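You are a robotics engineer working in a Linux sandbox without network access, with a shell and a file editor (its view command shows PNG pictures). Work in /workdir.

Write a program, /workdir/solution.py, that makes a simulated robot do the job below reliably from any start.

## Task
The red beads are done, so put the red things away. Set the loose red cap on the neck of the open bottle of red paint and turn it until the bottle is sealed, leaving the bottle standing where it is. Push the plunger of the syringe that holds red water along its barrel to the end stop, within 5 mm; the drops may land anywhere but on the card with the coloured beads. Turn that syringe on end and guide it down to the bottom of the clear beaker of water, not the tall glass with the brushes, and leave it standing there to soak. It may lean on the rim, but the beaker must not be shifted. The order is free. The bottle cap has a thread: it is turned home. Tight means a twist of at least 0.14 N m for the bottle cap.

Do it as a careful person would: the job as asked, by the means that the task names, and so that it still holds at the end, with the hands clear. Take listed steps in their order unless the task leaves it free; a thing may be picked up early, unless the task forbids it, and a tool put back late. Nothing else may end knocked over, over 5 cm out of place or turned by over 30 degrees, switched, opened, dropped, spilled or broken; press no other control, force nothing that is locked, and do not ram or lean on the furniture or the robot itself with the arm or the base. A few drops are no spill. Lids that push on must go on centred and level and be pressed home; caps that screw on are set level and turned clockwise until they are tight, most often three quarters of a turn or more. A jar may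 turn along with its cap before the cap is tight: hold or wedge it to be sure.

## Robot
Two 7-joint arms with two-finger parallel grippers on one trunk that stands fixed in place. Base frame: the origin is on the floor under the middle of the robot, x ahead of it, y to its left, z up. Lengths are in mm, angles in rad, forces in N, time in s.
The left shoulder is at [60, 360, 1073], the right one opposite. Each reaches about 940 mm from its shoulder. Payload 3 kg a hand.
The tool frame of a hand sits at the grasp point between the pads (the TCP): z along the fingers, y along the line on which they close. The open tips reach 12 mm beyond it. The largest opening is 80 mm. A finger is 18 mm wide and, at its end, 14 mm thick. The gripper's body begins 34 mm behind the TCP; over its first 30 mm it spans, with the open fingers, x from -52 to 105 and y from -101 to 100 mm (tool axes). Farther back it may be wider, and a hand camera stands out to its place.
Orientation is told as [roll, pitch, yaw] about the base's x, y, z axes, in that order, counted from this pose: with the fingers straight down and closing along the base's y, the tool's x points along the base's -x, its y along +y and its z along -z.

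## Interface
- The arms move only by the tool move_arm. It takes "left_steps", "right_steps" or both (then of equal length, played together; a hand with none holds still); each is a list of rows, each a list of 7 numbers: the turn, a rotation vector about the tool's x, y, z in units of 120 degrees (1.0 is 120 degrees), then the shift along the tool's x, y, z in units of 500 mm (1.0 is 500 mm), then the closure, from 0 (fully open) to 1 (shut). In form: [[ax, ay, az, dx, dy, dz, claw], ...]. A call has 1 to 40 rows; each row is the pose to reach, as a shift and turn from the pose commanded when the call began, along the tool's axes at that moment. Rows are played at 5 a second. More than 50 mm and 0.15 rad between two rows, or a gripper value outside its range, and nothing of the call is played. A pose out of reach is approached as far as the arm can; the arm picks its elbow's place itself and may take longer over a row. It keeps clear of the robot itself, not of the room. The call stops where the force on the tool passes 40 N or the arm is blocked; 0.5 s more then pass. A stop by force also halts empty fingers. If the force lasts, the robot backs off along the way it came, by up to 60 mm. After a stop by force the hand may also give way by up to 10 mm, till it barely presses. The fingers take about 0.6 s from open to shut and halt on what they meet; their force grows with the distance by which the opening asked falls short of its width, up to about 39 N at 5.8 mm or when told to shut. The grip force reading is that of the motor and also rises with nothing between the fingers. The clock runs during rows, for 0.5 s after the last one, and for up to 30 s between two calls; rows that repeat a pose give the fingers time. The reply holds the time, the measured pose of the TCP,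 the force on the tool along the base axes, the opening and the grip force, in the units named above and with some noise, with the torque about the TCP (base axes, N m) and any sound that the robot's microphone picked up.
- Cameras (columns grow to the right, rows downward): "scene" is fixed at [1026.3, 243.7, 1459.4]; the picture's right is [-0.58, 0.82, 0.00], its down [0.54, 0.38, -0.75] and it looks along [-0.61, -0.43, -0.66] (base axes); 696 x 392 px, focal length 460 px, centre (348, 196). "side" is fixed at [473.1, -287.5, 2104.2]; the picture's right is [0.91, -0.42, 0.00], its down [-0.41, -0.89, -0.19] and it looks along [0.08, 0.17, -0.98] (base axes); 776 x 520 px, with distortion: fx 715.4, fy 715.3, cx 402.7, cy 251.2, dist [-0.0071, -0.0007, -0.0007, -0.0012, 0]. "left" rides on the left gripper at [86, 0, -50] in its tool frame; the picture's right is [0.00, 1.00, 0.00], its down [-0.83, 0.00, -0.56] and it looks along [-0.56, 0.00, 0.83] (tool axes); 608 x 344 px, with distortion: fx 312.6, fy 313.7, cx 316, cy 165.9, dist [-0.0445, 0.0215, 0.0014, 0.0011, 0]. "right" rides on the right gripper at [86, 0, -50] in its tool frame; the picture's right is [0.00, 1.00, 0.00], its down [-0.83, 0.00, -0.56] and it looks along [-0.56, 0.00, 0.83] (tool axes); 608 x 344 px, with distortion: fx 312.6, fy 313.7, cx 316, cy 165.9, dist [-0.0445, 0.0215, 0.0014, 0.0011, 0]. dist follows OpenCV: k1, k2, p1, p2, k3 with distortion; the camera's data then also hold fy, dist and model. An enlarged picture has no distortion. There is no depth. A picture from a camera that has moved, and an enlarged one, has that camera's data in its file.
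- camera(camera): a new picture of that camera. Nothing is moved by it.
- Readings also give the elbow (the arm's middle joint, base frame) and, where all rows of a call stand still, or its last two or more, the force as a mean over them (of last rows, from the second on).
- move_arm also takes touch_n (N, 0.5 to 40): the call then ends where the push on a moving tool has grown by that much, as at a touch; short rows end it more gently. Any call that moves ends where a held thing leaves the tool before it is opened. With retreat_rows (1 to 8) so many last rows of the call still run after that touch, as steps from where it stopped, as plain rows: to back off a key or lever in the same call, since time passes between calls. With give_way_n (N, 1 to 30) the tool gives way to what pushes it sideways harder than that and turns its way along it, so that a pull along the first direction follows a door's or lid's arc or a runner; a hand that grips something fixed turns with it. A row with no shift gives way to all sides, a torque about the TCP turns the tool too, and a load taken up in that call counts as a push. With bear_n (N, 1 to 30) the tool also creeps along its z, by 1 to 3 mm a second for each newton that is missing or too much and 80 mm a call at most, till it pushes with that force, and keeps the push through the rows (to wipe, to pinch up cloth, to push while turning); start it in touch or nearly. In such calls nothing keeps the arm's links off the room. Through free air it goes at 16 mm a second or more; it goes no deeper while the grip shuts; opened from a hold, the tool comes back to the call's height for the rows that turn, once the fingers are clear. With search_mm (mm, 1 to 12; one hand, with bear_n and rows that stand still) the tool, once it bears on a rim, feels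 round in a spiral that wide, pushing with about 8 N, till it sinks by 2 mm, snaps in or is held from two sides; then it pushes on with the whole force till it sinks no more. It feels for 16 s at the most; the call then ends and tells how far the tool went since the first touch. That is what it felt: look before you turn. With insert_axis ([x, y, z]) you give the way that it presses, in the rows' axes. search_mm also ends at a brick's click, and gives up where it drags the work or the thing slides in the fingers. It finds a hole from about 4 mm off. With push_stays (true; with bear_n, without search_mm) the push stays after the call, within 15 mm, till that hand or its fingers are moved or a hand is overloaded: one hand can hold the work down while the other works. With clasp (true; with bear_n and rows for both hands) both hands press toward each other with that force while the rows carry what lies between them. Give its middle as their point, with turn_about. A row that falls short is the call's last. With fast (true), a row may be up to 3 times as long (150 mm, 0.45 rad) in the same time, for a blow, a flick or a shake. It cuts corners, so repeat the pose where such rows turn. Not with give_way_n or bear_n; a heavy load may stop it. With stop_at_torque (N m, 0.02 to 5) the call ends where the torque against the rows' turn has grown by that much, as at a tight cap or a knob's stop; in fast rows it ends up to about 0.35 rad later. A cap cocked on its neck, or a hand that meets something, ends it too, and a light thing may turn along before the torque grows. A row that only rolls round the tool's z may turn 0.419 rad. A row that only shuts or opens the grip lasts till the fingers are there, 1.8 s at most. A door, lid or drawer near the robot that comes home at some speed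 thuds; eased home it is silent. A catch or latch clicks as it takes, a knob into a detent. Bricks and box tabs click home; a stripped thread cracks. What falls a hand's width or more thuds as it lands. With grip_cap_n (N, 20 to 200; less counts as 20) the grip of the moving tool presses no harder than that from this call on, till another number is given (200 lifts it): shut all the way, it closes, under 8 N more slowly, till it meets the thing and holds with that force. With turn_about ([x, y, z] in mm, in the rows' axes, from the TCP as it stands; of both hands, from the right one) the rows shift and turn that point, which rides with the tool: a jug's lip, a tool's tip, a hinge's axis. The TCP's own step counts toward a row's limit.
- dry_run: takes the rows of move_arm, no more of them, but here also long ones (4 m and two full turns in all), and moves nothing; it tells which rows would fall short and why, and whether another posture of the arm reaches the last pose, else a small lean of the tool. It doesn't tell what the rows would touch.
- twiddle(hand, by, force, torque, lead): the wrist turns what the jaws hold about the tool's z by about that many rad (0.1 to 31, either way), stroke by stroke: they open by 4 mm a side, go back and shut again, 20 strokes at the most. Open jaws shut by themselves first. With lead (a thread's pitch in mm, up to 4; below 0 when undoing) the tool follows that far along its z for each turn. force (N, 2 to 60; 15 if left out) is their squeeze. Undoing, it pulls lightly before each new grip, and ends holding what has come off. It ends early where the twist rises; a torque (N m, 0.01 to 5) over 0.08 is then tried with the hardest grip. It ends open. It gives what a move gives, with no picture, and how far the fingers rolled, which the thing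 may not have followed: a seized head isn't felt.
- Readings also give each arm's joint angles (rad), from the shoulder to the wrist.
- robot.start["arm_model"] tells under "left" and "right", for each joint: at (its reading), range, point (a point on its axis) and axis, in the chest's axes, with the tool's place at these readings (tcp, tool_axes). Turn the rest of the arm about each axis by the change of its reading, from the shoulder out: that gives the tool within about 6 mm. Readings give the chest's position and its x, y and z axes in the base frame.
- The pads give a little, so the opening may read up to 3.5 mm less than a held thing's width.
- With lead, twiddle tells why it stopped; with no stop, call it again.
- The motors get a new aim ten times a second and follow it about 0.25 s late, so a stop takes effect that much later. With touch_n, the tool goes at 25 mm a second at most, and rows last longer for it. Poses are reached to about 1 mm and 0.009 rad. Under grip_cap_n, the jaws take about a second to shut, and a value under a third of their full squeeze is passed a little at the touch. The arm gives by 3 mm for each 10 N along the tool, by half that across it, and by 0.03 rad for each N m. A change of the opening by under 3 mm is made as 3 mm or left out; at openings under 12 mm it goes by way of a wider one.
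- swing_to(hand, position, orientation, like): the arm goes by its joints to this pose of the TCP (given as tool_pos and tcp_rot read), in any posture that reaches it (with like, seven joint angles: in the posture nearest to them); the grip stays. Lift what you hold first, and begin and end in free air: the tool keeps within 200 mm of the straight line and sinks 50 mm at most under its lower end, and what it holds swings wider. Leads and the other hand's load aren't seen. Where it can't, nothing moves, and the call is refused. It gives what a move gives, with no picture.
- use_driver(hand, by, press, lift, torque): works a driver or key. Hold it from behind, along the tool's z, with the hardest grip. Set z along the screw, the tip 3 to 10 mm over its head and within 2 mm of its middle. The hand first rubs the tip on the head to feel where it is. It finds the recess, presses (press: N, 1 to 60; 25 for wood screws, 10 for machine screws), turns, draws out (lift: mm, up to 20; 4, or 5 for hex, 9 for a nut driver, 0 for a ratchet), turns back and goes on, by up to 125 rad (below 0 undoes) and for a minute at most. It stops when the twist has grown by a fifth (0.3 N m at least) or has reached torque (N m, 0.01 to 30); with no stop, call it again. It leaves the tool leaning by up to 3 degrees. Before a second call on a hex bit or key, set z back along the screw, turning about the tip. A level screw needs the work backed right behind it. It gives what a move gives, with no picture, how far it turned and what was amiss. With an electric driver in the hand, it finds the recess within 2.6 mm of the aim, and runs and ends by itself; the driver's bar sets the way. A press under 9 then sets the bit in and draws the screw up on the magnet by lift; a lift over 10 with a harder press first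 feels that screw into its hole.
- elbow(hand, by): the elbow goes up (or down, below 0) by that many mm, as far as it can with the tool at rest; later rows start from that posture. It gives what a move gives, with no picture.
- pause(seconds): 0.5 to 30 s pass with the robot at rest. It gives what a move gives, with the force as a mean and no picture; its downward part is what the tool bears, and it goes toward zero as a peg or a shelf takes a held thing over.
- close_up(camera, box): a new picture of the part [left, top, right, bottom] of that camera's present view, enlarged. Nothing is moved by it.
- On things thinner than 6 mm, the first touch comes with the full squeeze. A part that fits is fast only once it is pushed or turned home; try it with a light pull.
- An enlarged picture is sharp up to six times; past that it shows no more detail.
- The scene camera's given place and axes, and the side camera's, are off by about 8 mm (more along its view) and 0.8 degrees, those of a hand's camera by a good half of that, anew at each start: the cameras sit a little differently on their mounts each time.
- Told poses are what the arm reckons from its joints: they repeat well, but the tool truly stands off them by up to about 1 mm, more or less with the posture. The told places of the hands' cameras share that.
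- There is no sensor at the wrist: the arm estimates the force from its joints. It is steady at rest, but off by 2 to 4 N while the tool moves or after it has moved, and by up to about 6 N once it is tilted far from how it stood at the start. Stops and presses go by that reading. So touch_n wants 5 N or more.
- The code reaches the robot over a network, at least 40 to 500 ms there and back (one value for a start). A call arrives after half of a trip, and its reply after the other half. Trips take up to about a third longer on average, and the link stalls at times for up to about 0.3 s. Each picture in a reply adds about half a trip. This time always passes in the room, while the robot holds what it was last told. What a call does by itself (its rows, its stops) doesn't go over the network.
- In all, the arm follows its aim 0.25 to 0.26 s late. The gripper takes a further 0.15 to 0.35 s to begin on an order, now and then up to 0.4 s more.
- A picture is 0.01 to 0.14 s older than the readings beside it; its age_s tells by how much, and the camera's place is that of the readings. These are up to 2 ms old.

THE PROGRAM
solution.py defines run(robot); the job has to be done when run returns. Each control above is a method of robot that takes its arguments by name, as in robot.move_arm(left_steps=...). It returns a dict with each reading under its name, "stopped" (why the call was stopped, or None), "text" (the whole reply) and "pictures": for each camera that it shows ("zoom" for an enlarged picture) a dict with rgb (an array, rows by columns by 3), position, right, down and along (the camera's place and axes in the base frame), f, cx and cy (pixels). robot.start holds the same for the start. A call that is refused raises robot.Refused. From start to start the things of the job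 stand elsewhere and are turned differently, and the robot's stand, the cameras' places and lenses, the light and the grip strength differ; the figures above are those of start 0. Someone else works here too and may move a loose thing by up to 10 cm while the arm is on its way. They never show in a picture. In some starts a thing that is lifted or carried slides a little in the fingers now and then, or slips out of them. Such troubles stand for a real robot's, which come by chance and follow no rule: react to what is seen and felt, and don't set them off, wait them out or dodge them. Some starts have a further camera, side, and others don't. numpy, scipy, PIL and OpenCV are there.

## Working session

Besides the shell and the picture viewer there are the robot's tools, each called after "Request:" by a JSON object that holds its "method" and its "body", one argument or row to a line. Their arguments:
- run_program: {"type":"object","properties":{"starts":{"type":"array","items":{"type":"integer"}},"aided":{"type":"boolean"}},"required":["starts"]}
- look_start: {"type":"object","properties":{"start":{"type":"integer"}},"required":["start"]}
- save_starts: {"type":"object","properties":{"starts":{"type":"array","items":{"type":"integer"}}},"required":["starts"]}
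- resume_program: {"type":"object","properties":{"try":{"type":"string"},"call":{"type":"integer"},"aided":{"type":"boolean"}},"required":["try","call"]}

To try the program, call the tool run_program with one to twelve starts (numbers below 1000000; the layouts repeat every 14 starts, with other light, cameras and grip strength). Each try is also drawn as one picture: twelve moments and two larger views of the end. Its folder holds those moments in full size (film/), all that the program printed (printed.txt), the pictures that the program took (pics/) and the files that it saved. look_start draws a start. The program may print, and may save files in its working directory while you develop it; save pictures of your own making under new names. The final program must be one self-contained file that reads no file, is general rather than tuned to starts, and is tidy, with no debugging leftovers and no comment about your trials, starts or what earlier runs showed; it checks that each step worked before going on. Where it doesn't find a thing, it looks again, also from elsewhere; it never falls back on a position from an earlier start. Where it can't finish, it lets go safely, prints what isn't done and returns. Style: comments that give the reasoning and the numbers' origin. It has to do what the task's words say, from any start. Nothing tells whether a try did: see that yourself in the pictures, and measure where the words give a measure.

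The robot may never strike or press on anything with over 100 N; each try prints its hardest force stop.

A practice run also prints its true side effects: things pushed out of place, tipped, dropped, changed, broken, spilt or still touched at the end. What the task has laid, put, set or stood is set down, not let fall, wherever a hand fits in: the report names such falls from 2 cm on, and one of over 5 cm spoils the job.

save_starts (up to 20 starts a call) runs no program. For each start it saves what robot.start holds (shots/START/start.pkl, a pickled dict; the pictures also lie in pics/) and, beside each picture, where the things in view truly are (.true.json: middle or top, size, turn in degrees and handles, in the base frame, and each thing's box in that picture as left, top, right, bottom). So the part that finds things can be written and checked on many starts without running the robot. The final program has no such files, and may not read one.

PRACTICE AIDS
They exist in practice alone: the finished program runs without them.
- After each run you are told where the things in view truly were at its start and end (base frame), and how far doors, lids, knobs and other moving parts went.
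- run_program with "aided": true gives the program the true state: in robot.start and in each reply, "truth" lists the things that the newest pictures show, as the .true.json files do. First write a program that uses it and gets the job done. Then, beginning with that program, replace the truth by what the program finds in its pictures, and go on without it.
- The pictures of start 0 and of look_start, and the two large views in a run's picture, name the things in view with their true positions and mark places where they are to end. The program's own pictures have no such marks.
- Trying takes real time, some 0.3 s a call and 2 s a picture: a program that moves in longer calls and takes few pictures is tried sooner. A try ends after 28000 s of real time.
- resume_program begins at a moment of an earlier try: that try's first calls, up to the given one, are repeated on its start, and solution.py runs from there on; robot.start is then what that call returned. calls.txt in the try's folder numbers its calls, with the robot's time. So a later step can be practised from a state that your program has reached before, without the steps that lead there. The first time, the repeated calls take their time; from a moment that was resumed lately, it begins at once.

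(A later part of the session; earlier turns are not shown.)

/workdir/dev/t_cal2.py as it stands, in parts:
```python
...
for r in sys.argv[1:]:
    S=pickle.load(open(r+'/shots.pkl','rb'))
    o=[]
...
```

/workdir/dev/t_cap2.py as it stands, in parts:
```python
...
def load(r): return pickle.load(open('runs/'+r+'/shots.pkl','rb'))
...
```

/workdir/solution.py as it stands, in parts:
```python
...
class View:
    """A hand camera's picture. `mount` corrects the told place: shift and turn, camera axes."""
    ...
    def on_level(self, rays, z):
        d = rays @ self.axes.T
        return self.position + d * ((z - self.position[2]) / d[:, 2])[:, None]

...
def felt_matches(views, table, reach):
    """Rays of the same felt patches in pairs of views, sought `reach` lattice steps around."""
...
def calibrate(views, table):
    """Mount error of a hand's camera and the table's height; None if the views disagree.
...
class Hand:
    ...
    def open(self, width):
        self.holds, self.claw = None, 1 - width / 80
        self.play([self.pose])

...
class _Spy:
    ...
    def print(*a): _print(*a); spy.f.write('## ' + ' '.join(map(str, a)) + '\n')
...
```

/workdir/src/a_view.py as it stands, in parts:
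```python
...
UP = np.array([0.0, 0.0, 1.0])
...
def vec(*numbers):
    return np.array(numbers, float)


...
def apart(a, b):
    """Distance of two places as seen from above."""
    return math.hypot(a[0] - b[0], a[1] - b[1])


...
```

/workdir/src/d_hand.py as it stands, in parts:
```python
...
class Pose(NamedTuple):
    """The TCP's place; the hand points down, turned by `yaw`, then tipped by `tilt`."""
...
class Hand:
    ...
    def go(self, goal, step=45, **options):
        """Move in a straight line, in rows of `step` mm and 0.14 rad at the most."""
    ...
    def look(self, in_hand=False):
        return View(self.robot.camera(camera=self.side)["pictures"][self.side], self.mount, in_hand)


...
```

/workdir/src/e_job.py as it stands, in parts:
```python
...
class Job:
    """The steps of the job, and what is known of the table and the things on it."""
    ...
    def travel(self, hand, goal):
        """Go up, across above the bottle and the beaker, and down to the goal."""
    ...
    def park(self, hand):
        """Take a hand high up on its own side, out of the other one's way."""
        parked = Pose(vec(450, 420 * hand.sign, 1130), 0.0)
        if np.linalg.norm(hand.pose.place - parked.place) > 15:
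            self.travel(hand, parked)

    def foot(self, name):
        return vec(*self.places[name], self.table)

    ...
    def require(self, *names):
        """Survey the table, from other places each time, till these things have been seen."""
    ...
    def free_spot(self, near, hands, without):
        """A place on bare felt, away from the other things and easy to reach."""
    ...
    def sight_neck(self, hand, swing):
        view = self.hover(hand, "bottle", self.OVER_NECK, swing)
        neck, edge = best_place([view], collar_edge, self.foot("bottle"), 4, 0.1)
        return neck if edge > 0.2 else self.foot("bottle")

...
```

```bash
cd /workdir && tools/lg runs/021_start36 | head -120; cat tools/ev.py
```

```text
1 require>survey>park>travel l [450.2,419.6,1129.9] [0.0,0.0,0.0] F[0.6,-2.4,-0.5] Tz0.19 w80.0 bot(701,-327,815,-67,0) plu(30.6,) syr(700,-156,765,0,91) bea(665,218,807,-66,0) cap(620,-250,768,-90,0)
2 require>survey>park>travel r [449.9,-420.0,1129.8] [0.003,0.0,0.0] F[0.3,-0.3,0.3] Tz-0.04 w80.0 
3 require>survey>travel l [479.7,241.3,1100.2] [0.0,0.0,0.002] F[0.7,-2.8,-1.7] Tz0.0 w80.0 
4 require>survey>look cam left
5 require>survey>travel l [619.6,180.0,1050.1] [0.004,0.0,1.096] F[0.6,-1.7,-0.3] Tz0.14 w80.0 
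6 require>survey>look cam left
7 require>survey>travel l [619.9,239.4,1059.4] [0.002,-0.005,0.003] F[0.6,-1.0,-0.8] Tz0.11 w80.0 
8 require>survey>look cam left
9 require>survey>travel l [620.5,299.7,1050.0] [-0.002,-0.005,-1.103] F[-0.2,-1.3,-0.6] Tz0.1 w80.0 
10 require>survey>look cam left
11 require>survey>travel l [650.3,240.1,1020.5] [0.003,0.4,0.009] F[1.0,-0.7,-1.7] Tz0.09 w80.0 
12 require>survey>look cam left
13 require>survey>park>travel l [451.3,420.6,1129.4] [0.0,0.002,-0.005] F[-0.2,-2.2,-1.1] Tz0.12 w80.0 
14 require>survey>travel r [480.0,-239.6,1100.3] [-0.002,0.002,-0.002] F[1.2,-1.0,0.6] Tz-0.06 w80.0 
15 require>survey>look cam right
16 require>survey>travel r [620.1,-300.0,1050.3] [-0.005,-0.002,1.105] F[0.2,-0.8,0.4] Tz0.02 w80.0 
17 require>survey>look cam right
18 require>survey>travel r [620.7,-239.4,1060.3] [0.003,0.002,-0.004] F[1.0,-0.1,0.4] Tz-0.05 w80.0 
19 require>survey>look cam right
20 require>survey>travel r [619.4,-180.5,1049.8] [-0.002,-0.004,-1.098] F[0.8,-0.6,0.5] Tz-0.07 w80.0 
21 require>survey>look cam right
22 require>survey>travel r [650.7,-239.5,1018.9] [0.007,0.4,0.007] F[1.2,-1.2,0.9] Tz-0.16 w80.0 
23 require>survey>look cam right
24 require>survey>park>travel r [448.2,-419.2,1131.5] [-0.002,-0.003,-0.004] F[-0.4,-0.6,1.4] Tz-0.03 w80.0 
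25 take>pick>find>travel r [540.9,-268.1,1029.5] [0.002,0.002,0.189] F[1.1,-1.2,0.4] Tz-0.09 w80.0 
26 take>pick>find>look cam right
27 take>pick>open r [540.7,-266.7,1029.3] [0.002,0.002,0.189] F[1.4,-1.4,0.0] Tz-0.1 w46.0 
28 take>pick>travel r [596.1,-239.9,920.8] [0.0,0.0,-0.483] F[1.1,-0.3,0.0] Tz0.08 w46.0 
29 take>pick>look cam right
30 take>pick>descend r [619.7,-249.6,922.4] [0.002,0.002,-0.478] F[1.0,-1.2,1.3] Tz-0.1 w46.0 
31 take>pick>descend r [619.3,-250.0,820.7] [-0.005,-0.004,-0.489] F[0.7,-0.2,2.0] Tz-0.12 w46.0 
32 take>pick>look cam right
33 take>pick>settle r [619.5,-248.8,787.9] [-0.002,-0.005,-0.478] F[-0.2,-0.3,1.7] Tz0.0 w46.0 
34 take>pick>settle r [619.3,-249.2,788.7] [0.005,0.003,-0.478] F[0.1,-0.1,1.4] Tz-0.17 w46.0 
35 take>pick>settle r [618.8,-248.2,788.9] [0.002,-0.003,-0.487] F[-0.5,-0.1,1.7] Tz-0.07 w46.0 
36 take>pick>settle r [618.8,-248.7,787.3] [-0.004,0.005,-0.482] F[-0.3,0.0,1.2] Tz0.01 w46.0 
37 take>pick>settle r [619.6,-249.4,788.4] [-0.002,0.004,-0.482] F[0.0,-0.5,1.0] Tz0.02 w46.0 
38 take>pick>touch r [619.6,-248.5,772.1] [-0.002,0.004,-0.482] F[-0.1,-0.7,1.0] Tz0.02 w46.0 {'touch_n': 5} TOUCH11 
39 take>pick>settle r [619.0,-249.4,775.3] [0.002,-0.005,-0.482] F[0.9,-1.9,0.5] Tz-0.14 w46.0 
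40 take>pick>settle r [618.8,-249.1,775.2] [0.002,-0.003,-0.482] F[0.7,-1.8,0.5] Tz-0.14 w46.0 
41 take>pick>grasp>shut r [618.8,-249.2,775.2] [0.002,-0.003,-0.482] F[0.7,-1.7,0.5] Tz-0.14 w26.8 cap(621,-249,768,-90,0)
42 seat_cap>sight_neck>hover>travel r [619.1,-249.0,918.4] [0.002,-0.003,-0.482] F[1.1,-0.5,-0.7] Tz-0.13 w26.8 cap(621,-249,911,-90,0)
43 seat_cap>sight_neck>hover>travel r [697.0,-327.2,919.4] [-0.001,0.004,0.401] F[0.0,0.9,1.3] Tz-0.03 w26.8 cap(699,-326,912,-39,1)
44 seat_cap>sight_neck>hover>travel r [697.2,-328.9,902.7] [0.002,-0.005,0.412] F[0.2,0.2,1.1] Tz0.08 w26.8 cap(699,-327,896,-39,0)
45 seat_cap>sight_neck>hover>look cam right cap(699,-327,895,-39,0)
46 seat_cap>sight_neck>hover r [698.8,-327.2,902.7] [0.002,-0.003,3.138] F[0.2,0.7,1.1] Tz-0.11 w26.8 cap(698,-326,896,117,0)
47 seat_cap>sight_neck>hover r [698.5,-327.2,904.2] [0.0,0.004,-2.732] F[1.4,-0.8,0.8] Tz-0.05 w26.8 cap(698,-327,897,141,1)
48 seat_cap>sight_neck>hover>look cam right cap(697,-327,897,141,1)
49 seat_cap>sight_neck>hover r [701.8,-330.6,903.1] [-0.004,0.002,0.818] F[0.9,-0.1,0.3] Tz0.02 w26.8 cap(703,-328,896,-15,1)
50 seat_cap>sight_neck>hover r [701.6,-329.2,902.6] [0.005,0.0,0.407] F[1.0,0.3,-0.2] Tz-0.2 w26.8 cap(704,-327,895,-39,0)
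51 seat_cap>sight_neck>hover>look cam right
52 seat_cap>sight_neck>hover r [699.7,-328.2,902.9] [0.001,-0.004,3.133] F[1.5,-0.9,-0.1] Tz0.03 w26.8 cap(699,-327,896,117,0)
53 seat_cap>sight_neck>hover r [698.7,-327.5,903.4] [-0.001,0.003,-2.728] F[0.6,-0.1,-0.4] Tz-0.09 w26.8 cap(698,-327,897,141,1)
54 seat_cap>sight_neck>hover>look cam right
55 seat_cap>sight_neck>hover r [701.2,-329.3,903.2] [-0.002,-0.002,0.824] F[0.4,-0.3,-0.1] Tz-0.04 w26.5 cap(703,-327,895,-13,1)
56 seat_cap>sight_neck>hover r [702.3,-332.1,903.1] [-0.002,0.004,0.405] F[1.4,-0.7,0.1] Tz0.0 w26.5 cap(704,-330,895,-37,0)
57 seat_cap>sight_neck>hover>look cam right
58 seat_cap>sight_neck>hover r [699.9,-326.2,902.7] [0.002,0.0,3.135] F[1.2,0.5,0.2] Tz-0.03 w26.5 cap(699,-325,895,119,0)
59 seat_cap>sight_neck>hover r [699.4,-326.4,903.1] [-0.004,-0.002,-2.733] F[-0.3,-0.5,1.4] Tz-0.01 w26.5 cap(699,-326,896,143,0)
60 seat_cap>sight_neck>hover>look cam right
61 seat_cap>sight_neck>hover r [702.1,-329.3,903.3] [0.002,0.0,0.82] F[-0.1,0.9,0.3] Tz0.01 w26.5 cap(703,-327,895,-10,0)
62 seat_cap>sight_neck>hover r [702.1,-330.2,903.2] [-0.005,-0.003,0.403] F[0.1,-0.2,0.4] Tz0.04 w26.5 cap(704,-328,895,-34,1)
63 seat_cap>sight_neck>hover>look cam right
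64 seat_cap>sight_neck>hover r [699.1,-328.0,902.5] [0.0,-0.002,3.133] F[1.0,-0.6,0.1] Tz-0.03 w26.5 cap(698,-327,894,124,0)
65 seat_cap>sight_neck>hover r [699.2,-327.1,903.4] [-0.004,0.007,-2.73] F[1.3,-1.3,1.3] Tz-0.05 w26.5 cap(699,-326,895,148,0)
66 seat_cap>sight_neck>hover>look cam right
## Trouble: the cap did not go over the neck.
67 tidy>clear_hands>put_down>travel r [698.6,-326.1,918.5] [-0.003,0.005,-2.721] F[0.6,-0.7,0.3] Tz-0.11 w26.5 cap(698,-325,910,149,0)
68 tidy>clear_hands>put_down>travel r [644.3,-444.7,919.7] [0.004,0.002,0.853] F[0.7,-0.4,1.1] Tz0.04 w26.5 cap(646,-443,911,-6,0)
69 tidy>clear_hands>put_down>travel r [621.8,-491.8,919.3] [-0.003,-0.007,-0.225] F[0.0,-0.4,0.0] Tz-0.05 w26.5 cap(624,-491,911,-68,1)
70 tidy>clear_hands>put_down>travel r [621.5,-491.8,800.0] [0.002,-0.002,-0.232] F[0.9,0.6,1.3] Tz-0.13 w26.5 cap(624,-491,792,-68,0)
71 tidy>clear_hands>put_down>touch r [621.3,-491.9,776.3] [0.0,0.0,-0.232] F[0.6,0.6,0.0] Tz0.07 w26.5 {'touch_n': 5} TOUCH15 cap(623,-491,768,-68,0)
72 tidy>clear_hands>put_down>open r [621.3,-491.9,776.3] [0.002,0.0,-0.232] F[0.6,0.7,0.2] Tz0.07 w46.5 
73 tidy>clear_hands>put_down r [621.0,-491.6,816.0] [0.002,0.0,-0.232] F[0.1,0.6,-0.3] Tz-0.15 w46.5 
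74 tidy>clear_hands>park>travel r [621.2,-491.8,919.7] [0.002,0.0,-0.232] F[0.4,-0.2,0.7] Tz-0.09 w46.5 
75 tidy>clear_hands>park>travel r [451.1,-420.3,1130.2] [0.001,0.003,-0.005] F[1.6,-0.9,0.3] Tz-0.12 w46.5 
76 take>pick>find>travel r [543.9,-473.0,1028.9] [-0.002,0.002,-0.225] F[0.7,0.0,1.8] Tz0.03 w46.5 
77 take>pick>find>look cam right
78 take>pick>open r [544.0,-473.0,1028.6] [-0.003,-0.002,-0.225] F[0.9,-0.4,1.3] Tz0.0 w46.5 
79 take>pick>travel r [597.5,-486.7,921.4] [0.003,0.0,-0.183] F[0.9,0.3,0.4] Tz-0.05 w46.5 
80 take>pick>look cam right
81 take>pick>descend r [622.3,-490.8,920.5] [0.003,0.0,-0.185] F[1.3,0.0,0.7] Tz-0.05 w46.5 
82 take>pick>descend r [622.4,-491.3,820.2] [-0.004,0.004,-0.184] F[0.2,-0.7,0.9] Tz0.09 w46.5 
83 take>pick>look cam right
84 take>pick>settle r [621.3,-489.5,787.0] [0.002,-0.002,-0.183] F[-0.3,-1.5,0.4] Tz0.08 w46.5 
85 take>pick>settle r [621.4,-489.7,787.1] [0.002,-0.002,-0.183] F[-0.2,-1.6,0.3] Tz0.07 w46.5 
86 take>pick>touch r [621.1,-489.9,771.8] [0.002,-0.002,-0.183] F[0.1,-1.3,1.4] Tz0.04 w46.5 {'touch_n': 5} TOUCH10 
87 take>pick>settle r [621.6,-490.4,775.0] [0.002,-0.002,-0.183] F[0.0,-1.0,1.7] Tz-0.13 w46.5 
88 take>pick>grasp>shut r [621.8,-490.0,774.8] [-0.003,0.002,-0.181] F[0.6,-1.2,1.4] Tz-0.12 w26.8 cap(624,-489,768,-68,0)
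89 seat_cap>sight_neck>hover>travel r [621.6,-489.9,919.1] [-0.003,0.004,-0.183] F[0.2,-0.5,0.1] Tz-0.13 w26.8 cap(623,-489,912,-68,0)
90 seat_cap>sight_neck>hover>travel r [697.6,-330.2,919.9] [-0.005,-0.003,0.407] F[0.5,-0.1,1.6] Tz-0.03 w26.8 cap(699,-329,913,-35,0)
91 seat_cap>sight_neck>hover>travel r [698.1,-330.3,903.0] [0.005,-0.004,0.405] F[0.4,-0.3,1.5] Tz0.0 w26.5 cap(699,-329,896,-32,0)
92 seat_cap>sight_neck>hover>look cam right cap(699,-329,895,-32,0)
93 seat_cap>sight_neck>hover r [698.6,-327.3,901.7] [-0.002,-0.002,3.138] F[-0.2,-1.0,0.8] Tz-0.01 w26.5 cap(698,-326,895,124,0)
94 seat_cap>sight_neck>hover r [698.4,-328.5,903.4] [0.0,0.0,-2.73] F[-0.4,-1.3,0.2] Tz-0.14 w26.5 cap(698,-328,897,148,0)
95 seat_cap>sight_neck>hover>look cam right cap(698,-328,896,148,0)
96 seat_cap>sight_neck>hover r [701.5,-328.6,902.6] [-0.004,0.002,0.822] F[0.4,-0.7,0.8] Tz-0.05 w26.5 cap(703,-327,894,-6,0)
97 seat_cap>sight_neck>hover r [702.8,-330.1,902.4] [0.0,0.001,0.407] F[-1.0,0.0,0.3] Tz-0.18 w26.5 cap(704,-328,894,-29,0)
98 seat_cap>sight_neck>hover>look cam right cap(704,-328,894,-30,0)
99 seat_cap>sight_neck>hover r [699.3,-327.9,903.0] [-0.003,-0.004,3.13] F[0.6,0.5,0.8] Tz-0.04 w26.5 cap(699,-327,895,126,0)
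100 seat_cap>sight_neck>hover r [699.5,-325.6,902.7] [0.005,0.001,-2.731] F[0.1,-0.6,0.2] Tz-0.06 w26.5 cap(699,-325,895,151,1)
101 seat_cap>sight_neck>hover>look cam right
102 seat_cap>sight_neck>hover r [701.4,-329.3,902.8] [0.003,-0.004,0.829] F[0.4,0.1,0.9] Tz-0.09 w26.2 cap(703,-327,892,-4,0)
103 seat_cap>sight_neck>hover r [701.7,-330.0,902.7] [-0.004,0.002,0.4] F[1.3,-0.1,1.3] Tz0.02 w26.2 cap(703,-328,892,-28,0)
104 seat_cap>sight_neck>hover>look cam right
105 seat_cap>sight_neck>hover r [699.4,-327.0,902.8] [0.002,0.002,3.135] F[0.0,0.4,1.2] Tz-0.04 w26.2 cap(699,-326,892,128,0)
106 seat_cap>sight_neck>hover r [699.4,-327.3,902.9] [-0.002,-0.002,-2.733] F[0.0,-0.3,1.5] Tz-0.08 w26.2 cap(699,-327,892,152,0)
107 seat_cap>sight_neck>hover>look cam right cap(699,-326,893,152,0)
108 seat_cap>sight_neck>hover r [701.5,-329.8,902.5] [0.003,0.002,0.824] F[-0.4,0.1,0.3] Tz-0.07 w26.2 cap(703,-328,892,-2,0)
109 seat_cap>sight_neck>hover r [702.2,-330.1,903.1] [0.002,-0.005,0.409] F[0.0,0.2,0.7] Tz-0.1 w26.2 cap(703,-329,892,-26,0)
110 seat_cap>sight_neck>hover>look cam right
111 seat_cap>sight_neck>hover r [699.3,-327.0,902.6] [0.002,0.002,3.133] F[-0.8,-0.1,1.8] Tz-0.04 w26.2 cap(699,-326,892,130,0)
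112 seat_cap>sight_neck>hover r [698.9,-327.3,903.0] [-0.003,0.0,-2.731] F[-0.4,0.6,0.5] Tz-0.01 w26.2 cap(699,-327,892,154,0)
113 seat_cap>sight_neck>hover>look cam right cap(699,-326,892,154,0)
## Trouble: the cap did not go over the neck.
114 tidy>clear_hands>put_down>travel r [699.0,-327.5,918.8] [-0.003,0.0,-2.733] F[-1.1,0.5,0.1] Tz-0.23 w26.2 cap(699,-327,908,154,0)
115 tidy>clear_hands>put_down>travel r [644.0,-444.0,918.9] [0.001,0.004,0.855] F[-0.7,0.7,0.8] Tz0.0 w26.2 cap(645,-443,908,0,0)
116 tidy>clear_hands>put_down>travel r [621.8,-492.3,919.2] [0.0,-0.003,-0.225] F[-0.5,0.5,1.8] Tz0.01 w26.2 cap(624,-492,908,-62,0)
117 tidy>clear_hands>put_down>travel r [622.2,-492.2,798.4] [0.002,0.0,-0.236] F[0.9,-0.9,2.3] Tz0.05 w26.2 cap(624,-492,788,-63,0)
118 tidy>clear_hands>put_down>touch r [622.4,-492.3,779.1] [0.002,0.0,-0.236] F[1.1,-1.2,0.6] Tz0.12 w26.2 {'touch_n': 5} TOUCH13 cap(624,-491,768,-63,0)
# verdict from the log of aided runs
import re,sys,glob,math
for r in sys.argv[1:]:
    T={};first={};seat=None;rel=None;acc=0;last=None;hooks=0;slides=[];wob=0;ev=[]
    for l in open(r+'/log.txt'):
        if l.startswith('##'):
            ev.append(l[3:].strip().replace('The cap is tight after','cap').replace('The plunger meets its stop','plu').replace(' mm from where it is due.','').replace(' degrees.','')); continue
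        w=l.split()[2]
        for k,v in re.findall(r' (cap|bot|syr|plu|bea)\(([^)]*)\)',l):
            v=[float(x) for x in v.split(',') if x]
            if k!='plu' and k in T and math.hypot(v[0]-T[k][0],v[1]-T[k][1])>12 and abs(v[2]-T[k][2])<2 and (k in('bot','bea') or v[2]<775): ev.append(f"[{k} moved {T[k][:2]}->{v[:2]} at {l.split()[0]} {w.split('>',1)[-1]}]")
            T[k]=v; first.setdefault(k,v)
        hooks+='hook_cap' in w
        if 'ease_off' in w and 'leave' in w: wob+=1
        if 'stroke' in w or ('seat_cap>touch' in w):
            x=T['cap'][3]-T['bot'][3]
            if last is not None and 'stroke' in w: acc-=(x-last+180)%360-180
            last=x
    b=T['bot']
    print(r[5:],'rel',acc,'hooks',hooks,'damp',wob//3,'bot d',round(math.hypot(b[0]-first['bot'][0],b[1]-first['bot'][1])),'turn',(b[3]-first['bot'][3]+180)%360-180,'tilt',b[4],'plu',T['plu'],'syr z',T['syr'][2],'bea d',round(math.hypot(T['bea'][0]-first['bea'][0],T['bea'][1]-first['bea'][1])),'|',' '.join(ev))
```

```bash
cd /workdir && cat > dev/t_cal3.py <<'EOF'
import pickle, sys, numpy as np
sys.path.insert(0,'/workdir')
from solution import *
r=sys.argv[1]; h=sys.argv[2]
S=pickle.load(open(r+'/shots.pkl','rb'))
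sv=[s for s in S if 'survey' in s['where'] and s['h']==h][:5]
print({k:v for k,v in sv[0]['pic'].items() if k!='rgb'})
views=[View(s['pic'],np.zeros(6)) for s in sv]
m,l=calibrate(views,760.)
print(m,l)
M=felt_matches(views,l,4)
for a,ra,b,rb in M:
    P=a.on_level(ra,l); g=(P-b.on_level(rb,l))[:,:2]
    # affine fit
    A=np.column_stack([np.ones(len(P)),(P[:,:2]-P[:,:2].mean(0))/100])
    c=np.linalg.lstsq(A,g,rcond=None)[0]
    print(views.index(a),views.index(b),len(g),'mean',np.median(g,0).round(2),'res',np.median(abs(g-A@c)).round(2),'grad',c[1:].round(2).ravel())
EOF
python3 dev/t_cal3.py runs/021_start36 right; python3 dev/t_cal3.py runs/021_start35 right;  python3 dev/t_cal3.py runs/021_start37 right
```

```text
{'position': array([ 394.2, -239.4, 1150.7]), 'right': array([ 0.0011,  1.    , -0.002 ]), 'down': array([8.284e-01, 2.000e-04, 5.601e-01]), 'along': array([ 0.5601, -0.0022, -0.8285]), 'f': 312.6, 'cx': 316.0, 'cy': 165.9, 'fy': 313.7, 'dist': array([-0.0445,  0.0215,  0.0014,  0.0011,  0.    ]), 'model': 'radial', 'age_s': 0.11}
[ 1.94254129e+00 -2.54035782e+00  8.28243931e+00 -2.48198602e-03
 -1.36430732e-02  1.75272543e-03] 760.2747451177452
0 1 51 mean [-0.39  0.59] res 0.19 grad [-0.18  0.08 -0.72  0.25]
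0 2 71 mean [ 0.04 -0.1 ] res 0.12 grad [-0.13 -0.07  0.02 -0.04]
0 3 49 mean [0.02 0.54] res 0.19 grad [ 0.14  0.21 -0.71 -0.42]
0 4 73 mean [-0.02  0.94] res 0.26 grad [ 0.17 -0.06 -0.13 -0.11]
1 2 62 mean [ 0.27 -0.77] res 0.28 grad [ 0.28 -0.3   0.83 -0.57]
1 3 57 mean [ 0.17 -0.03] res 0.25 grad [ 0.6   0.01  0.14 -0.43]
1 4 43 mean [0.22 0.23] res 0.22 grad [ 0.24  0.13  0.32 -0.14]
2 3 62 mean [0.05 1.  ] res 0.17 grad [ 0.43  0.2  -0.73 -0.26]
2 4 48 mean [-0.  1.] res 0.17 grad [ 0.2   0.18 -0.09 -0.14]
3 4 41 mean [-0.17  0.04] res 0.16 grad [-0.   -0.4   0.52  0.19]
{'position': array([ 392.8, -239.3, 1150.7]), 'right': array([ 1.8e-03,  1.0e+00, -7.0e-04]), 'down': array([ 0.8264, -0.0011,  0.5631]), 'along': array([ 0.5631, -0.0017, -0.8264]), 'f': 312.6, 'cx': 316.0, 'cy': 165.9, 'fy': 313.7, 'dist': array([-0.0445,  0.0215,  0.0014,  0.0011,  0.    ]), 'model': 'radial', 'age_s': 0.025}
[ 4.20966734e+00  2.03493114e-01 -6.97115738e+00  1.44092800e-03
  3.01891084e-03  2.36843669e-03] 760.2208623045361
0 1 69 mean [-0.07 -0.03] res 0.15 grad [ 0.33 -0.06  0.13  0.09]
0 2 91 mean [ 0.04 -0.02] res 0.06 grad [ 0.06 -0.05  0.1  -0.01]
0 3 70 mean [-0.04 -0.03] res 0.15 grad [ 0.42  0.06 -0.03 -0.07]
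0 4 70 mean [-0.02 -0.05] res 0.13 grad [ 0.62 -0.02  0.11 -0.02]
1 2 71 mean [0.08 0.05] res 0.22 grad [-0.21  0.15  0.08 -0.17]
1 3 65 mean [0.03 0.01] res 0.09 grad [-0.04  0.24 -0.07 -0.21]
1 4 43 mean [ 0.07 -0.06] res 0.11 grad [ 0.1  -0.08 -0.04 -0.02]
2 3 74 mean [-0.04  0.02] res 0.16 grad [ 0.15  0.43 -0.17 -0.23]
2 4 49 mean [-0.01 -0.04] res 0.05 grad [ 0.05  0.   -0.03  0.01]
3 4 47 mean [ 0.   -0.03] res 0.08 grad [-0.09  0.01  0.09 -0.06]
{'position': array([ 393.6, -242.4, 1150.2]), 'right': array([-0.0019,  1.    ,  0.0015]), 'down': array([8.272e-01, 7.000e-04, 5.618e-01]), 'along': array([ 0.5618,  0.0022, -0.8273]), 'f': 312.6, 'cx': 316.0, 'cy': 165.9, 'fy': 313.7, 'dist': array([-0.0445,  0.0215,  0.0014,  0.0011,  0.    ]), 'model': 'radial', 'age_s': 0.079}
[-2.37861503e+00 -5.85410779e+00 -1.60618915e+00 -3.86867888e-03
  1.07523792e-03  7.36672310e-03] 760.1272822689897
0 1 63 mean [-0.41 -0.05] res 0.3 grad [ 0.03 -0.2  -0.36 -0.04]
0 2 77 mean [0.2  0.01] res 0.13 grad [-0.02 -0.16  0.23 -0.02]
0 3 57 mean [-0.31  0.49] res 0.19 grad [ 0.27 -0.1  -0.05 -0.27]
0 4 82 mean [-0.24  0.29] res 0.15 grad [-0.03 -0.12  0.06 -0.22]
1 2 62 mean [ 0.51 -0.05] res 0.22 grad [ 0.37 -0.4   0.47 -0.09]
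1 3 56 mean [0.36 0.09] res 0.16 grad [ 0.36 -0.11  0.32 -0.2 ]
1 4 43 mean [0.17 0.12] res 0.14 grad [-0.01  0.06 -0.03 -0.25]
2 3 61 mean [-0.2   0.29] res 0.15 grad [ 0.13  0.08 -0.11 -0.15]
2 4 45 mean [-0.13  0.32] res 0.09 grad [-0.25  0.17 -0.08 -0.22]
3 4 42 mean [ 0.15 -0.1 ] res 0.12 grad [-0.16  0.23 -0.01 -0.2 ]
```

```bash
cd /workdir && cat build.sh && cat dev/x_wob.py | head -30 && tools/lg runs/021_start36 | grep -n -A14 "empty_syringe>settle" | head -60; grep -h "plunger meets" runs/0[12]*/printed.txt | awk '{print $6}' | sort -n | tr '\n' ' '
```

```text
#!/bin/sh
cd /workdir
cat src/a_view.py src/b_find.py src/c_calib.py src/d_hand.py src/e_job.py > solution.py
[ "$1" = dev ] && cat dev/wrap.py $2 >> solution.py
python3 -c "import ast;ast.parse(open('solution.py').read())" && wc -l solution.py
python3 tools/lint.py
def _run(robot):
    job = Job(robot); hand = job.hands[1]; hand.claw = 1 - 46/80
    def watch(tag, n=4):
        o = []
        for _ in range(n):
            robot.pause(seconds=0.7); robot.camera(camera='right')
            o.append(robot.T['cap'][:2] + (robot.T['bot'][3], robot.T['cap'][4]))
        print(tag, str(o).replace(', ', ','))
        return np.mean(o, 0)
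    watch('start')
    base = vec(789.5, -106.5, 873)
    yaw = hand.pose.yaw
    hand.settle(Pose(base, yaw))
    hand.open(32); watch('narrow', 3)
    hand.open(46); m = watch('wide')
    for d in ((2, 0), (0, 2), (1.5, 1.5), (3, 0), (2.5, -2.5), (1, 1), (4, 2)):
        base = vec(m[0], m[1], 873)
        hand.settle(Pose(base, yaw)); hand.shut()
        hand.touch(-4 * UP, 5); hand.go(hand.pose.shifted(-1 * UP))
        hand.go(hand.pose.shifted(vec(*d, 0))); watch(f'held {d} {hand.pose.place}', 1)
        hand.open(46); m = watch('  free')
        if m[3] > 0.5:
            hand.settle(Pose(vec(m[0], m[1], 873), yaw))
            hand.open(32); hand.open(32); hand.open(46); m = watch('  damped')
351:345 empty_syringe>settle l [626.4,81.8,1019.1] [-0.785,0.0,0.0] F[-0.1,-2.8,-1.0] Tz0.1 w0.0 
352-346 empty_syringe>touch l [626.8,41.3,977.3] [-0.785,0.0,0.0] F[-0.2,-1.8,0.4] Tz0.13 w0.0 {'touch_n': 10} TOUCH34 plu(-0.0,) syr(626,-17,922,-1,136)
353-347 empty_syringe>sight_hub>look cam right syr(627,-17,922,-1,136)
354-348 empty_syringe>touch l [627.3,34.8,972.4] [-0.785,0.0,0.0] F[-0.8,-0.3,0.9] Tz0.08 w0.0 {'touch_n': 18} TOUCH10 syr(628,-24,917,-1,135)
355-349 empty_syringe>sight_hub>look cam right
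356-350 empty_syringe>touch l [631.1,25.3,963.1] [-0.787,-0.007,0.007] F[-5.9,19.6,20.6] Tz0.01 w0.0 {'touch_n': 30} syr(631,-34,909,-2,134)
357-351 empty_syringe>sight_hub>look cam right
358-## Trouble: the fingers missed the plunger.
359-352 tidy>clear_hands>open l [629.3,20.2,962.2] [-0.796,-0.009,0.002] F[-6.2,11.1,19.2] Tz0.09 w18.8 syr(630,-11,895,-2,168)
360-353 tidy>clear_hands l [627.1,35.8,973.1] [-0.785,0.0,0.0] F[0.7,-1.0,-1.1] Tz-0.04 w18.0 syr(628,-4,903,-2,170)
361-354 tidy>clear_hands>park>travel l [450.0,420.7,1129.6] [-0.005,-0.002,0.003] F[-1.1,-0.6,-2.5] Tz0.14 w18.0 
362-355 tidy>clear_hands>put_down>travel r [626.0,-0.8,919.6] [0.004,-0.003,1.58] F[0.9,0.1,-0.1] Tz-0.04 w8.8 syr(626,-27,890,0,126)
363-356 tidy>clear_hands>put_down>travel r [625.9,1.0,798.5] [-0.009,0.005,1.588] F[-0.2,0.1,4.1] Tz0.03 w9.0 syr(627,-30,779,-1,109)
364-357 tidy>clear_hands>put_down>touch r [625.7,0.8,773.0] [-0.007,0.005,1.586] F[0.5,-0.2,0.7] Tz0.07 w9.0 {'touch_n': 5} TOUCH16 syr(627,-32,765,1,92)
365-358 tidy>clear_hands>put_down>open r [625.7,0.8,773.0] [-0.007,0.005,1.586] F[0.4,-0.2,0.4] Tz0.07 w28.0 syr(628,-32,765,1,91)
--
393:386 empty_syringe>settle l [627.0,82.1,1020.3] [-0.789,-0.002,0.002] F[1.5,-1.1,-1.0] Tz-0.06 w0.0 
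394:387 empty_syringe>settle l [626.8,82.1,1020.0] [-0.782,0.004,0.004] F[0.9,-1.2,-1.0] Tz0.03 w0.0 
395-388 empty_syringe>touch l [626.8,40.4,977.9] [-0.782,0.004,0.002] F[-1.6,-1.5,-0.6] Tz0.05 w0.0 {'touch_n': 10} TOUCH34 syr(627,-16,921,0,137)
396-389 empty_syringe>sight_hub>look cam right
397-390 empty_syringe>touch l [627.2,35.5,972.4] [-0.782,-0.002,0.007] F[-0.6,0.0,-0.6] Tz0.06 w0.0 {'touch_n': 18} TOUCH11 syr(629,-22,916,-1,136)
398-391 empty_syringe>sight_hub>look cam right
399-392 empty_syringe>touch l [630.4,24.6,963.5] [-0.784,-0.009,0.005] F[-1.5,-0.4,0.3] Tz0.07 w0.0 {'touch_n': 30} TOUCH16 syr(632,-33,907,-1,135)
400-393 empty_syringe>sight_hub>look cam right
401-## Trouble: the plunger sticks 4 mm before its stop.
402-394 tidy>clear_hands>open l [630.4,24.5,963.3] [-0.782,-0.009,0.005] F[-1.3,-1.5,-1.0] Tz0.08 w18.0 
403-395 tidy>clear_hands l [630.5,45.6,983.9] [-0.782,-0.009,0.005] F[-0.9,-2.6,-0.8] Tz0.05 w18.0 
404-396 tidy>clear_hands>park>travel l [449.8,420.8,1129.9] [-0.004,0.0,-0.002] F[0.4,-3.3,-0.4] Tz0.08 w18.0 
405-397 tidy>clear_hands>put_down>travel r [626.3,-0.0,918.8] [-0.004,0.004,1.577] F[0.9,-0.4,0.7] Tz0.0 w9.0 syr(627,-28,911,0,92)
406-398 tidy>clear_hands>put_down>travel r [624.9,1.2,799.1] [0.003,-0.003,1.588] F[0.4,0.1,1.1] Tz-0.01 w9.0 syr(626,-27,791,1,92)
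407-399 tidy>clear_hands>put_down>touch r [625.0,-0.2,773.2] [0.005,-0.001,1.588] F[0.7,-1.8,1.7] Tz-0.01 w9.0 {'touch_n': 5} TOUCH15 syr(626,-28,765,1,92)
408-400 tidy>clear_hands>put_down>open r [625.0,-0.2,773.2] [0.005,-0.001,1.588] F[0.8,-1.9,1.4] Tz-0.01 w28.0 syr(628,-28,765,5,91)
--
432:424 empty_syringe>settle l [626.5,81.8,1020.8] [-0.789,0.004,0.006] F[-2.1,-1.1,0.0] Tz0.26 w0.0 
433:425 empty_syringe>settle l [626.6,82.1,1019.8] [-0.789,0.004,0.006] F[-1.7,-0.7,0.0] Tz0.22 w0.0 
434-426 empty_syringe>touch l [627.6,38.4,976.6] [-0.787,0.0,0.0] F[-1.6,-1.1,0.6] Tz0.18 w0.0 {'touch_n': 10} TOUCH36 syr(626,-18,919,0,136)
435-427 empty_syringe>sight_hub>look cam right syr(627,-18,919,0,136)
436-428 empty_syringe>touch l [627.4,31.3,969.6] [-0.789,-0.005,0.005] F[-2.4,-1.4,0.1] Tz0.2 w0.0 {'touch_n': 18} TOUCH11 syr(628,-26,913,0,135)
437-429 empty_syringe>sight_hub>look cam right
438-430 empty_syringe>touch l [630.8,20.2,959.3] [-0.785,-0.009,0.002] F[-6.9,17.4,18.6] Tz0.1 w0.0 {'touch_n': 30} syr(631,-39,904,-1,134)
439-431 empty_syringe>sight_hub>look cam right
440-## Trouble: the fingers missed the plunger.
441-432 tidy>clear_hands>open l [631.2,20.1,957.4] [-0.798,-0.007,0.005] F[-5.6,17.1,14.7] Tz0.08 w17.8 syr(631,-37,902,1,140)
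442-433 tidy>clear_hands l [627.5,31.9,970.5] [-0.792,-0.002,0.002] F[-1.3,-2.5,0.6] Tz0.19 w18.0 syr(628,-25,910,1,141)
443-434 tidy>clear_hands>park>travel l [450.9,419.8,1131.6] [0.007,0.002,-0.002] F[-0.3,-2.3,-2.4] Tz0.13 w18.0 syr(628,-25,909,2,141)
444-435 tidy>clear_hands>put_down>travel r [626.2,-0.2,918.3] [-0.007,-0.004,1.581] F[1.7,-0.5,1.6] Tz-0.09 w9.0 syr(626,-31,906,1,97)
445-436 tidy>clear_hands>put_down>travel r [625.0,-0.2,800.9] [0.007,0.0,1.581] F[0.6,-0.5,0.0] Tz-0.1 w9.0 syr(625,-31,789,1,97)
446-437 tidy>clear_hands>put_down>touch r [625.6,0.1,778.6] [0.007,0.0,1.581] F[0.5,-0.7,0.3] Tz0.06 w9.0 {'touch_n': 5} TOUCH13 syr(625,-31,767,1,96)
447-438 tidy>clear_hands>put_down>open r [625.6,0.2,778.6] [0.007,0.0,1.581] F[0.5,-0.6,0.3] Tz0.05 w28.0 syr(622,-31,765,1,91)
--
473:464 empty_syringe>settle l [626.4,82.4,1020.3] [-0.787,-0.002,0.002] F[-0.4,-1.5,0.7] Tz0.06 w0.0 
474-465 empty_syringe>touch l [627.4,38.8,977.2] [-0.787,-0.004,0.004] F[-0.9,-2.1,-0.3] Tz0.2 w0.0 {'touch_n': 10} TOUCH35 syr(627,-18,920,-4,136)
475-466 empty_syringe>sight_hub>look cam right
476-467 empty_syringe>touch l [626.7,33.2,971.5] [-0.789,-0.007,0.005] F[0.7,-0.6,1.2] Tz0.1 w0.0 {'touch_n': 18} TOUCH11 syr(628,-25,915,-5,135)
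477-468 empty_syringe>sight_hub>look cam right
478-469 empty_syringe>touch l [630.5,21.4,962.1] [-0.789,-0.004,0.003] F[-5.6,17.4,19.9] Tz-0.04 w0.0 {'touch_n': 30} syr(631,-37,907,-6,134)
479-470 empty_syringe>sight_hub>look cam right
480-## Trouble: the fingers missed the plunger.
481-471 tidy>clear_hands>open l [630.8,21.8,960.0] [-0.787,-0.003,0.009] F[-5.2,18.2,16.4] Tz0.1 w17.8 syr(631,-35,905,-5,142)
482-472 tidy>clear_hands l [627.3,33.2,972.1] [-0.787,0.0,-0.002] F[0.3,-2.4,0.4] Tz0.06 w18.0 syr(628,-23,912,-4,142)
-0.5 -0.4 -0.3 -0.2 -0.2 +0.2 +0.2 +0.3 +0.3 +0.9 +0.9 +1.2 +1.4 +1.5 +1.6 
```

```bash
cd /workdir && python3 - <<'EOF'
import json,glob,collections
D=collections.defaultdict(list)
for s in range(14):
    seen={}
    for f in glob.glob(f'shots/{s}/pics/*.true.json')+glob.glob(f'shots/{s}/*.true.json'):
        J=json.load(open(f))
        for t in (J if isinstance(J,list) else J.get('things',[])):
            seen[t['name']]=t
    for n,t in seen.items(): D[n].append((s,t.get('centre'),t.get('size')))
for n,v in D.items():
    c=[x[1] for x in v if x[1]]
    if c: print(n,len(v),'size',v[0][2],'x',min(a[0] for a in c),max(a[0] for a in c),'y',min(a[1] for a in c),max(a[1] for a in c))
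EOF
```

```text
bottle of red watercolour 14 size [42.0, 42.0, 110.0] x 550.0 837.0 y -438.0 23.0
blue-hub syringe plunger 14 size None x 650.0 750.0 y -94.0 6.0
blue-hub syringe 14 size [24.0, 13.0, 112.0] x 650.0 750.0 y -156.0 -56.0
lab beaker 14 size [75.0, 71.0, 95.0] x 556.0 799.0 y 6.0 360.0
bottle cap 14 size [28.0, 28.0, 16.0] x 570.0 670.0 y -250.0 -150.0
green-hub syringe plunger 5 size None x 767.0 817.0 y -376.0 -276.0
green-hub syringe 5 size [24.0, 13.0, 112.0] x 769.0 819.0 y -344.0 -244.0
innermost cup of the lying stack 2 size [61.0, 61.0, 58.0] x 915.0 965.0 y 167.0 167.0
stacked paper cup 2 size [61.0, 61.0, 58.0] x 933.0 983.0 y 140.0 140.0
scalloped card 2 size [123.0, 122.0, 3.0] x 892.0 942.0 y -15.0 -15.0
needle guard 1 size [8.0, 8.0, 42.0] x 772.0 772.0 y -469.0 -469.0
yellow-hub syringe 1 size [24.0, 13.0, 112.0] x 805.0 805.0 y -299.0 -299.0
yellow-hub syringe plunger 1 size None x 808.0 808.0 y -356.0 -356.0
```

```bash
cd /workdir && cat > dev/x_cal.py <<'EOF'
def _run(robot):
    job = Job(robot)
    job.require("cap", "bottle", "beaker", "syringe")
    def shot(hand, tag):
        hand.look(); robot.shots[-1]['tag'] = tag
        L = robot.last
        robot.shots[-1]['q'] = L.get(hand.side + '_joint angles')
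    for hand in job.hands:
        y = 240 * hand.sign
        for z in (1060, 920):
            for yaw in (-1.5, 0, 1.5) if z > 1000 else (1.5, 0, -1.5):
                job.travel(hand, Pose(vec(620, y, z), yaw)); shot(hand, f'roll{z}')
        spot = job.free_spot(vec(600, 100 * hand.sign, 0), [hand], None)
        for yaw in (-1.5, 0, 1.5):
            if yaw == -1.5: job.travel(hand, Pose(spot + 100 * UP, yaw))
            else: hand.go(Pose(spot + 100 * UP, yaw))
            shot(hand, 'low100')
        if apart(spot, job.foot('bottle')) > 160 and apart(spot, job.foot('beaker')) > 170:
            for yaw in (1.5, -1.5):
                hand.go(Pose(spot + 50 * UP, yaw)); shot(hand, 'low50')
        job.park(hand)
    hand = job.hands[1]
    for back in (math.pi, 0):
        job.sight_neck(hand, hand.swings[1] - back)
EOF
./build.sh dev dev/x_cal.py
```

```text
1343 solution.py
undefined set() set() unused set() long [210, 218, 232, 336, 573, 719, 867, 888, 1047, 1131, 1151, 1169]
```

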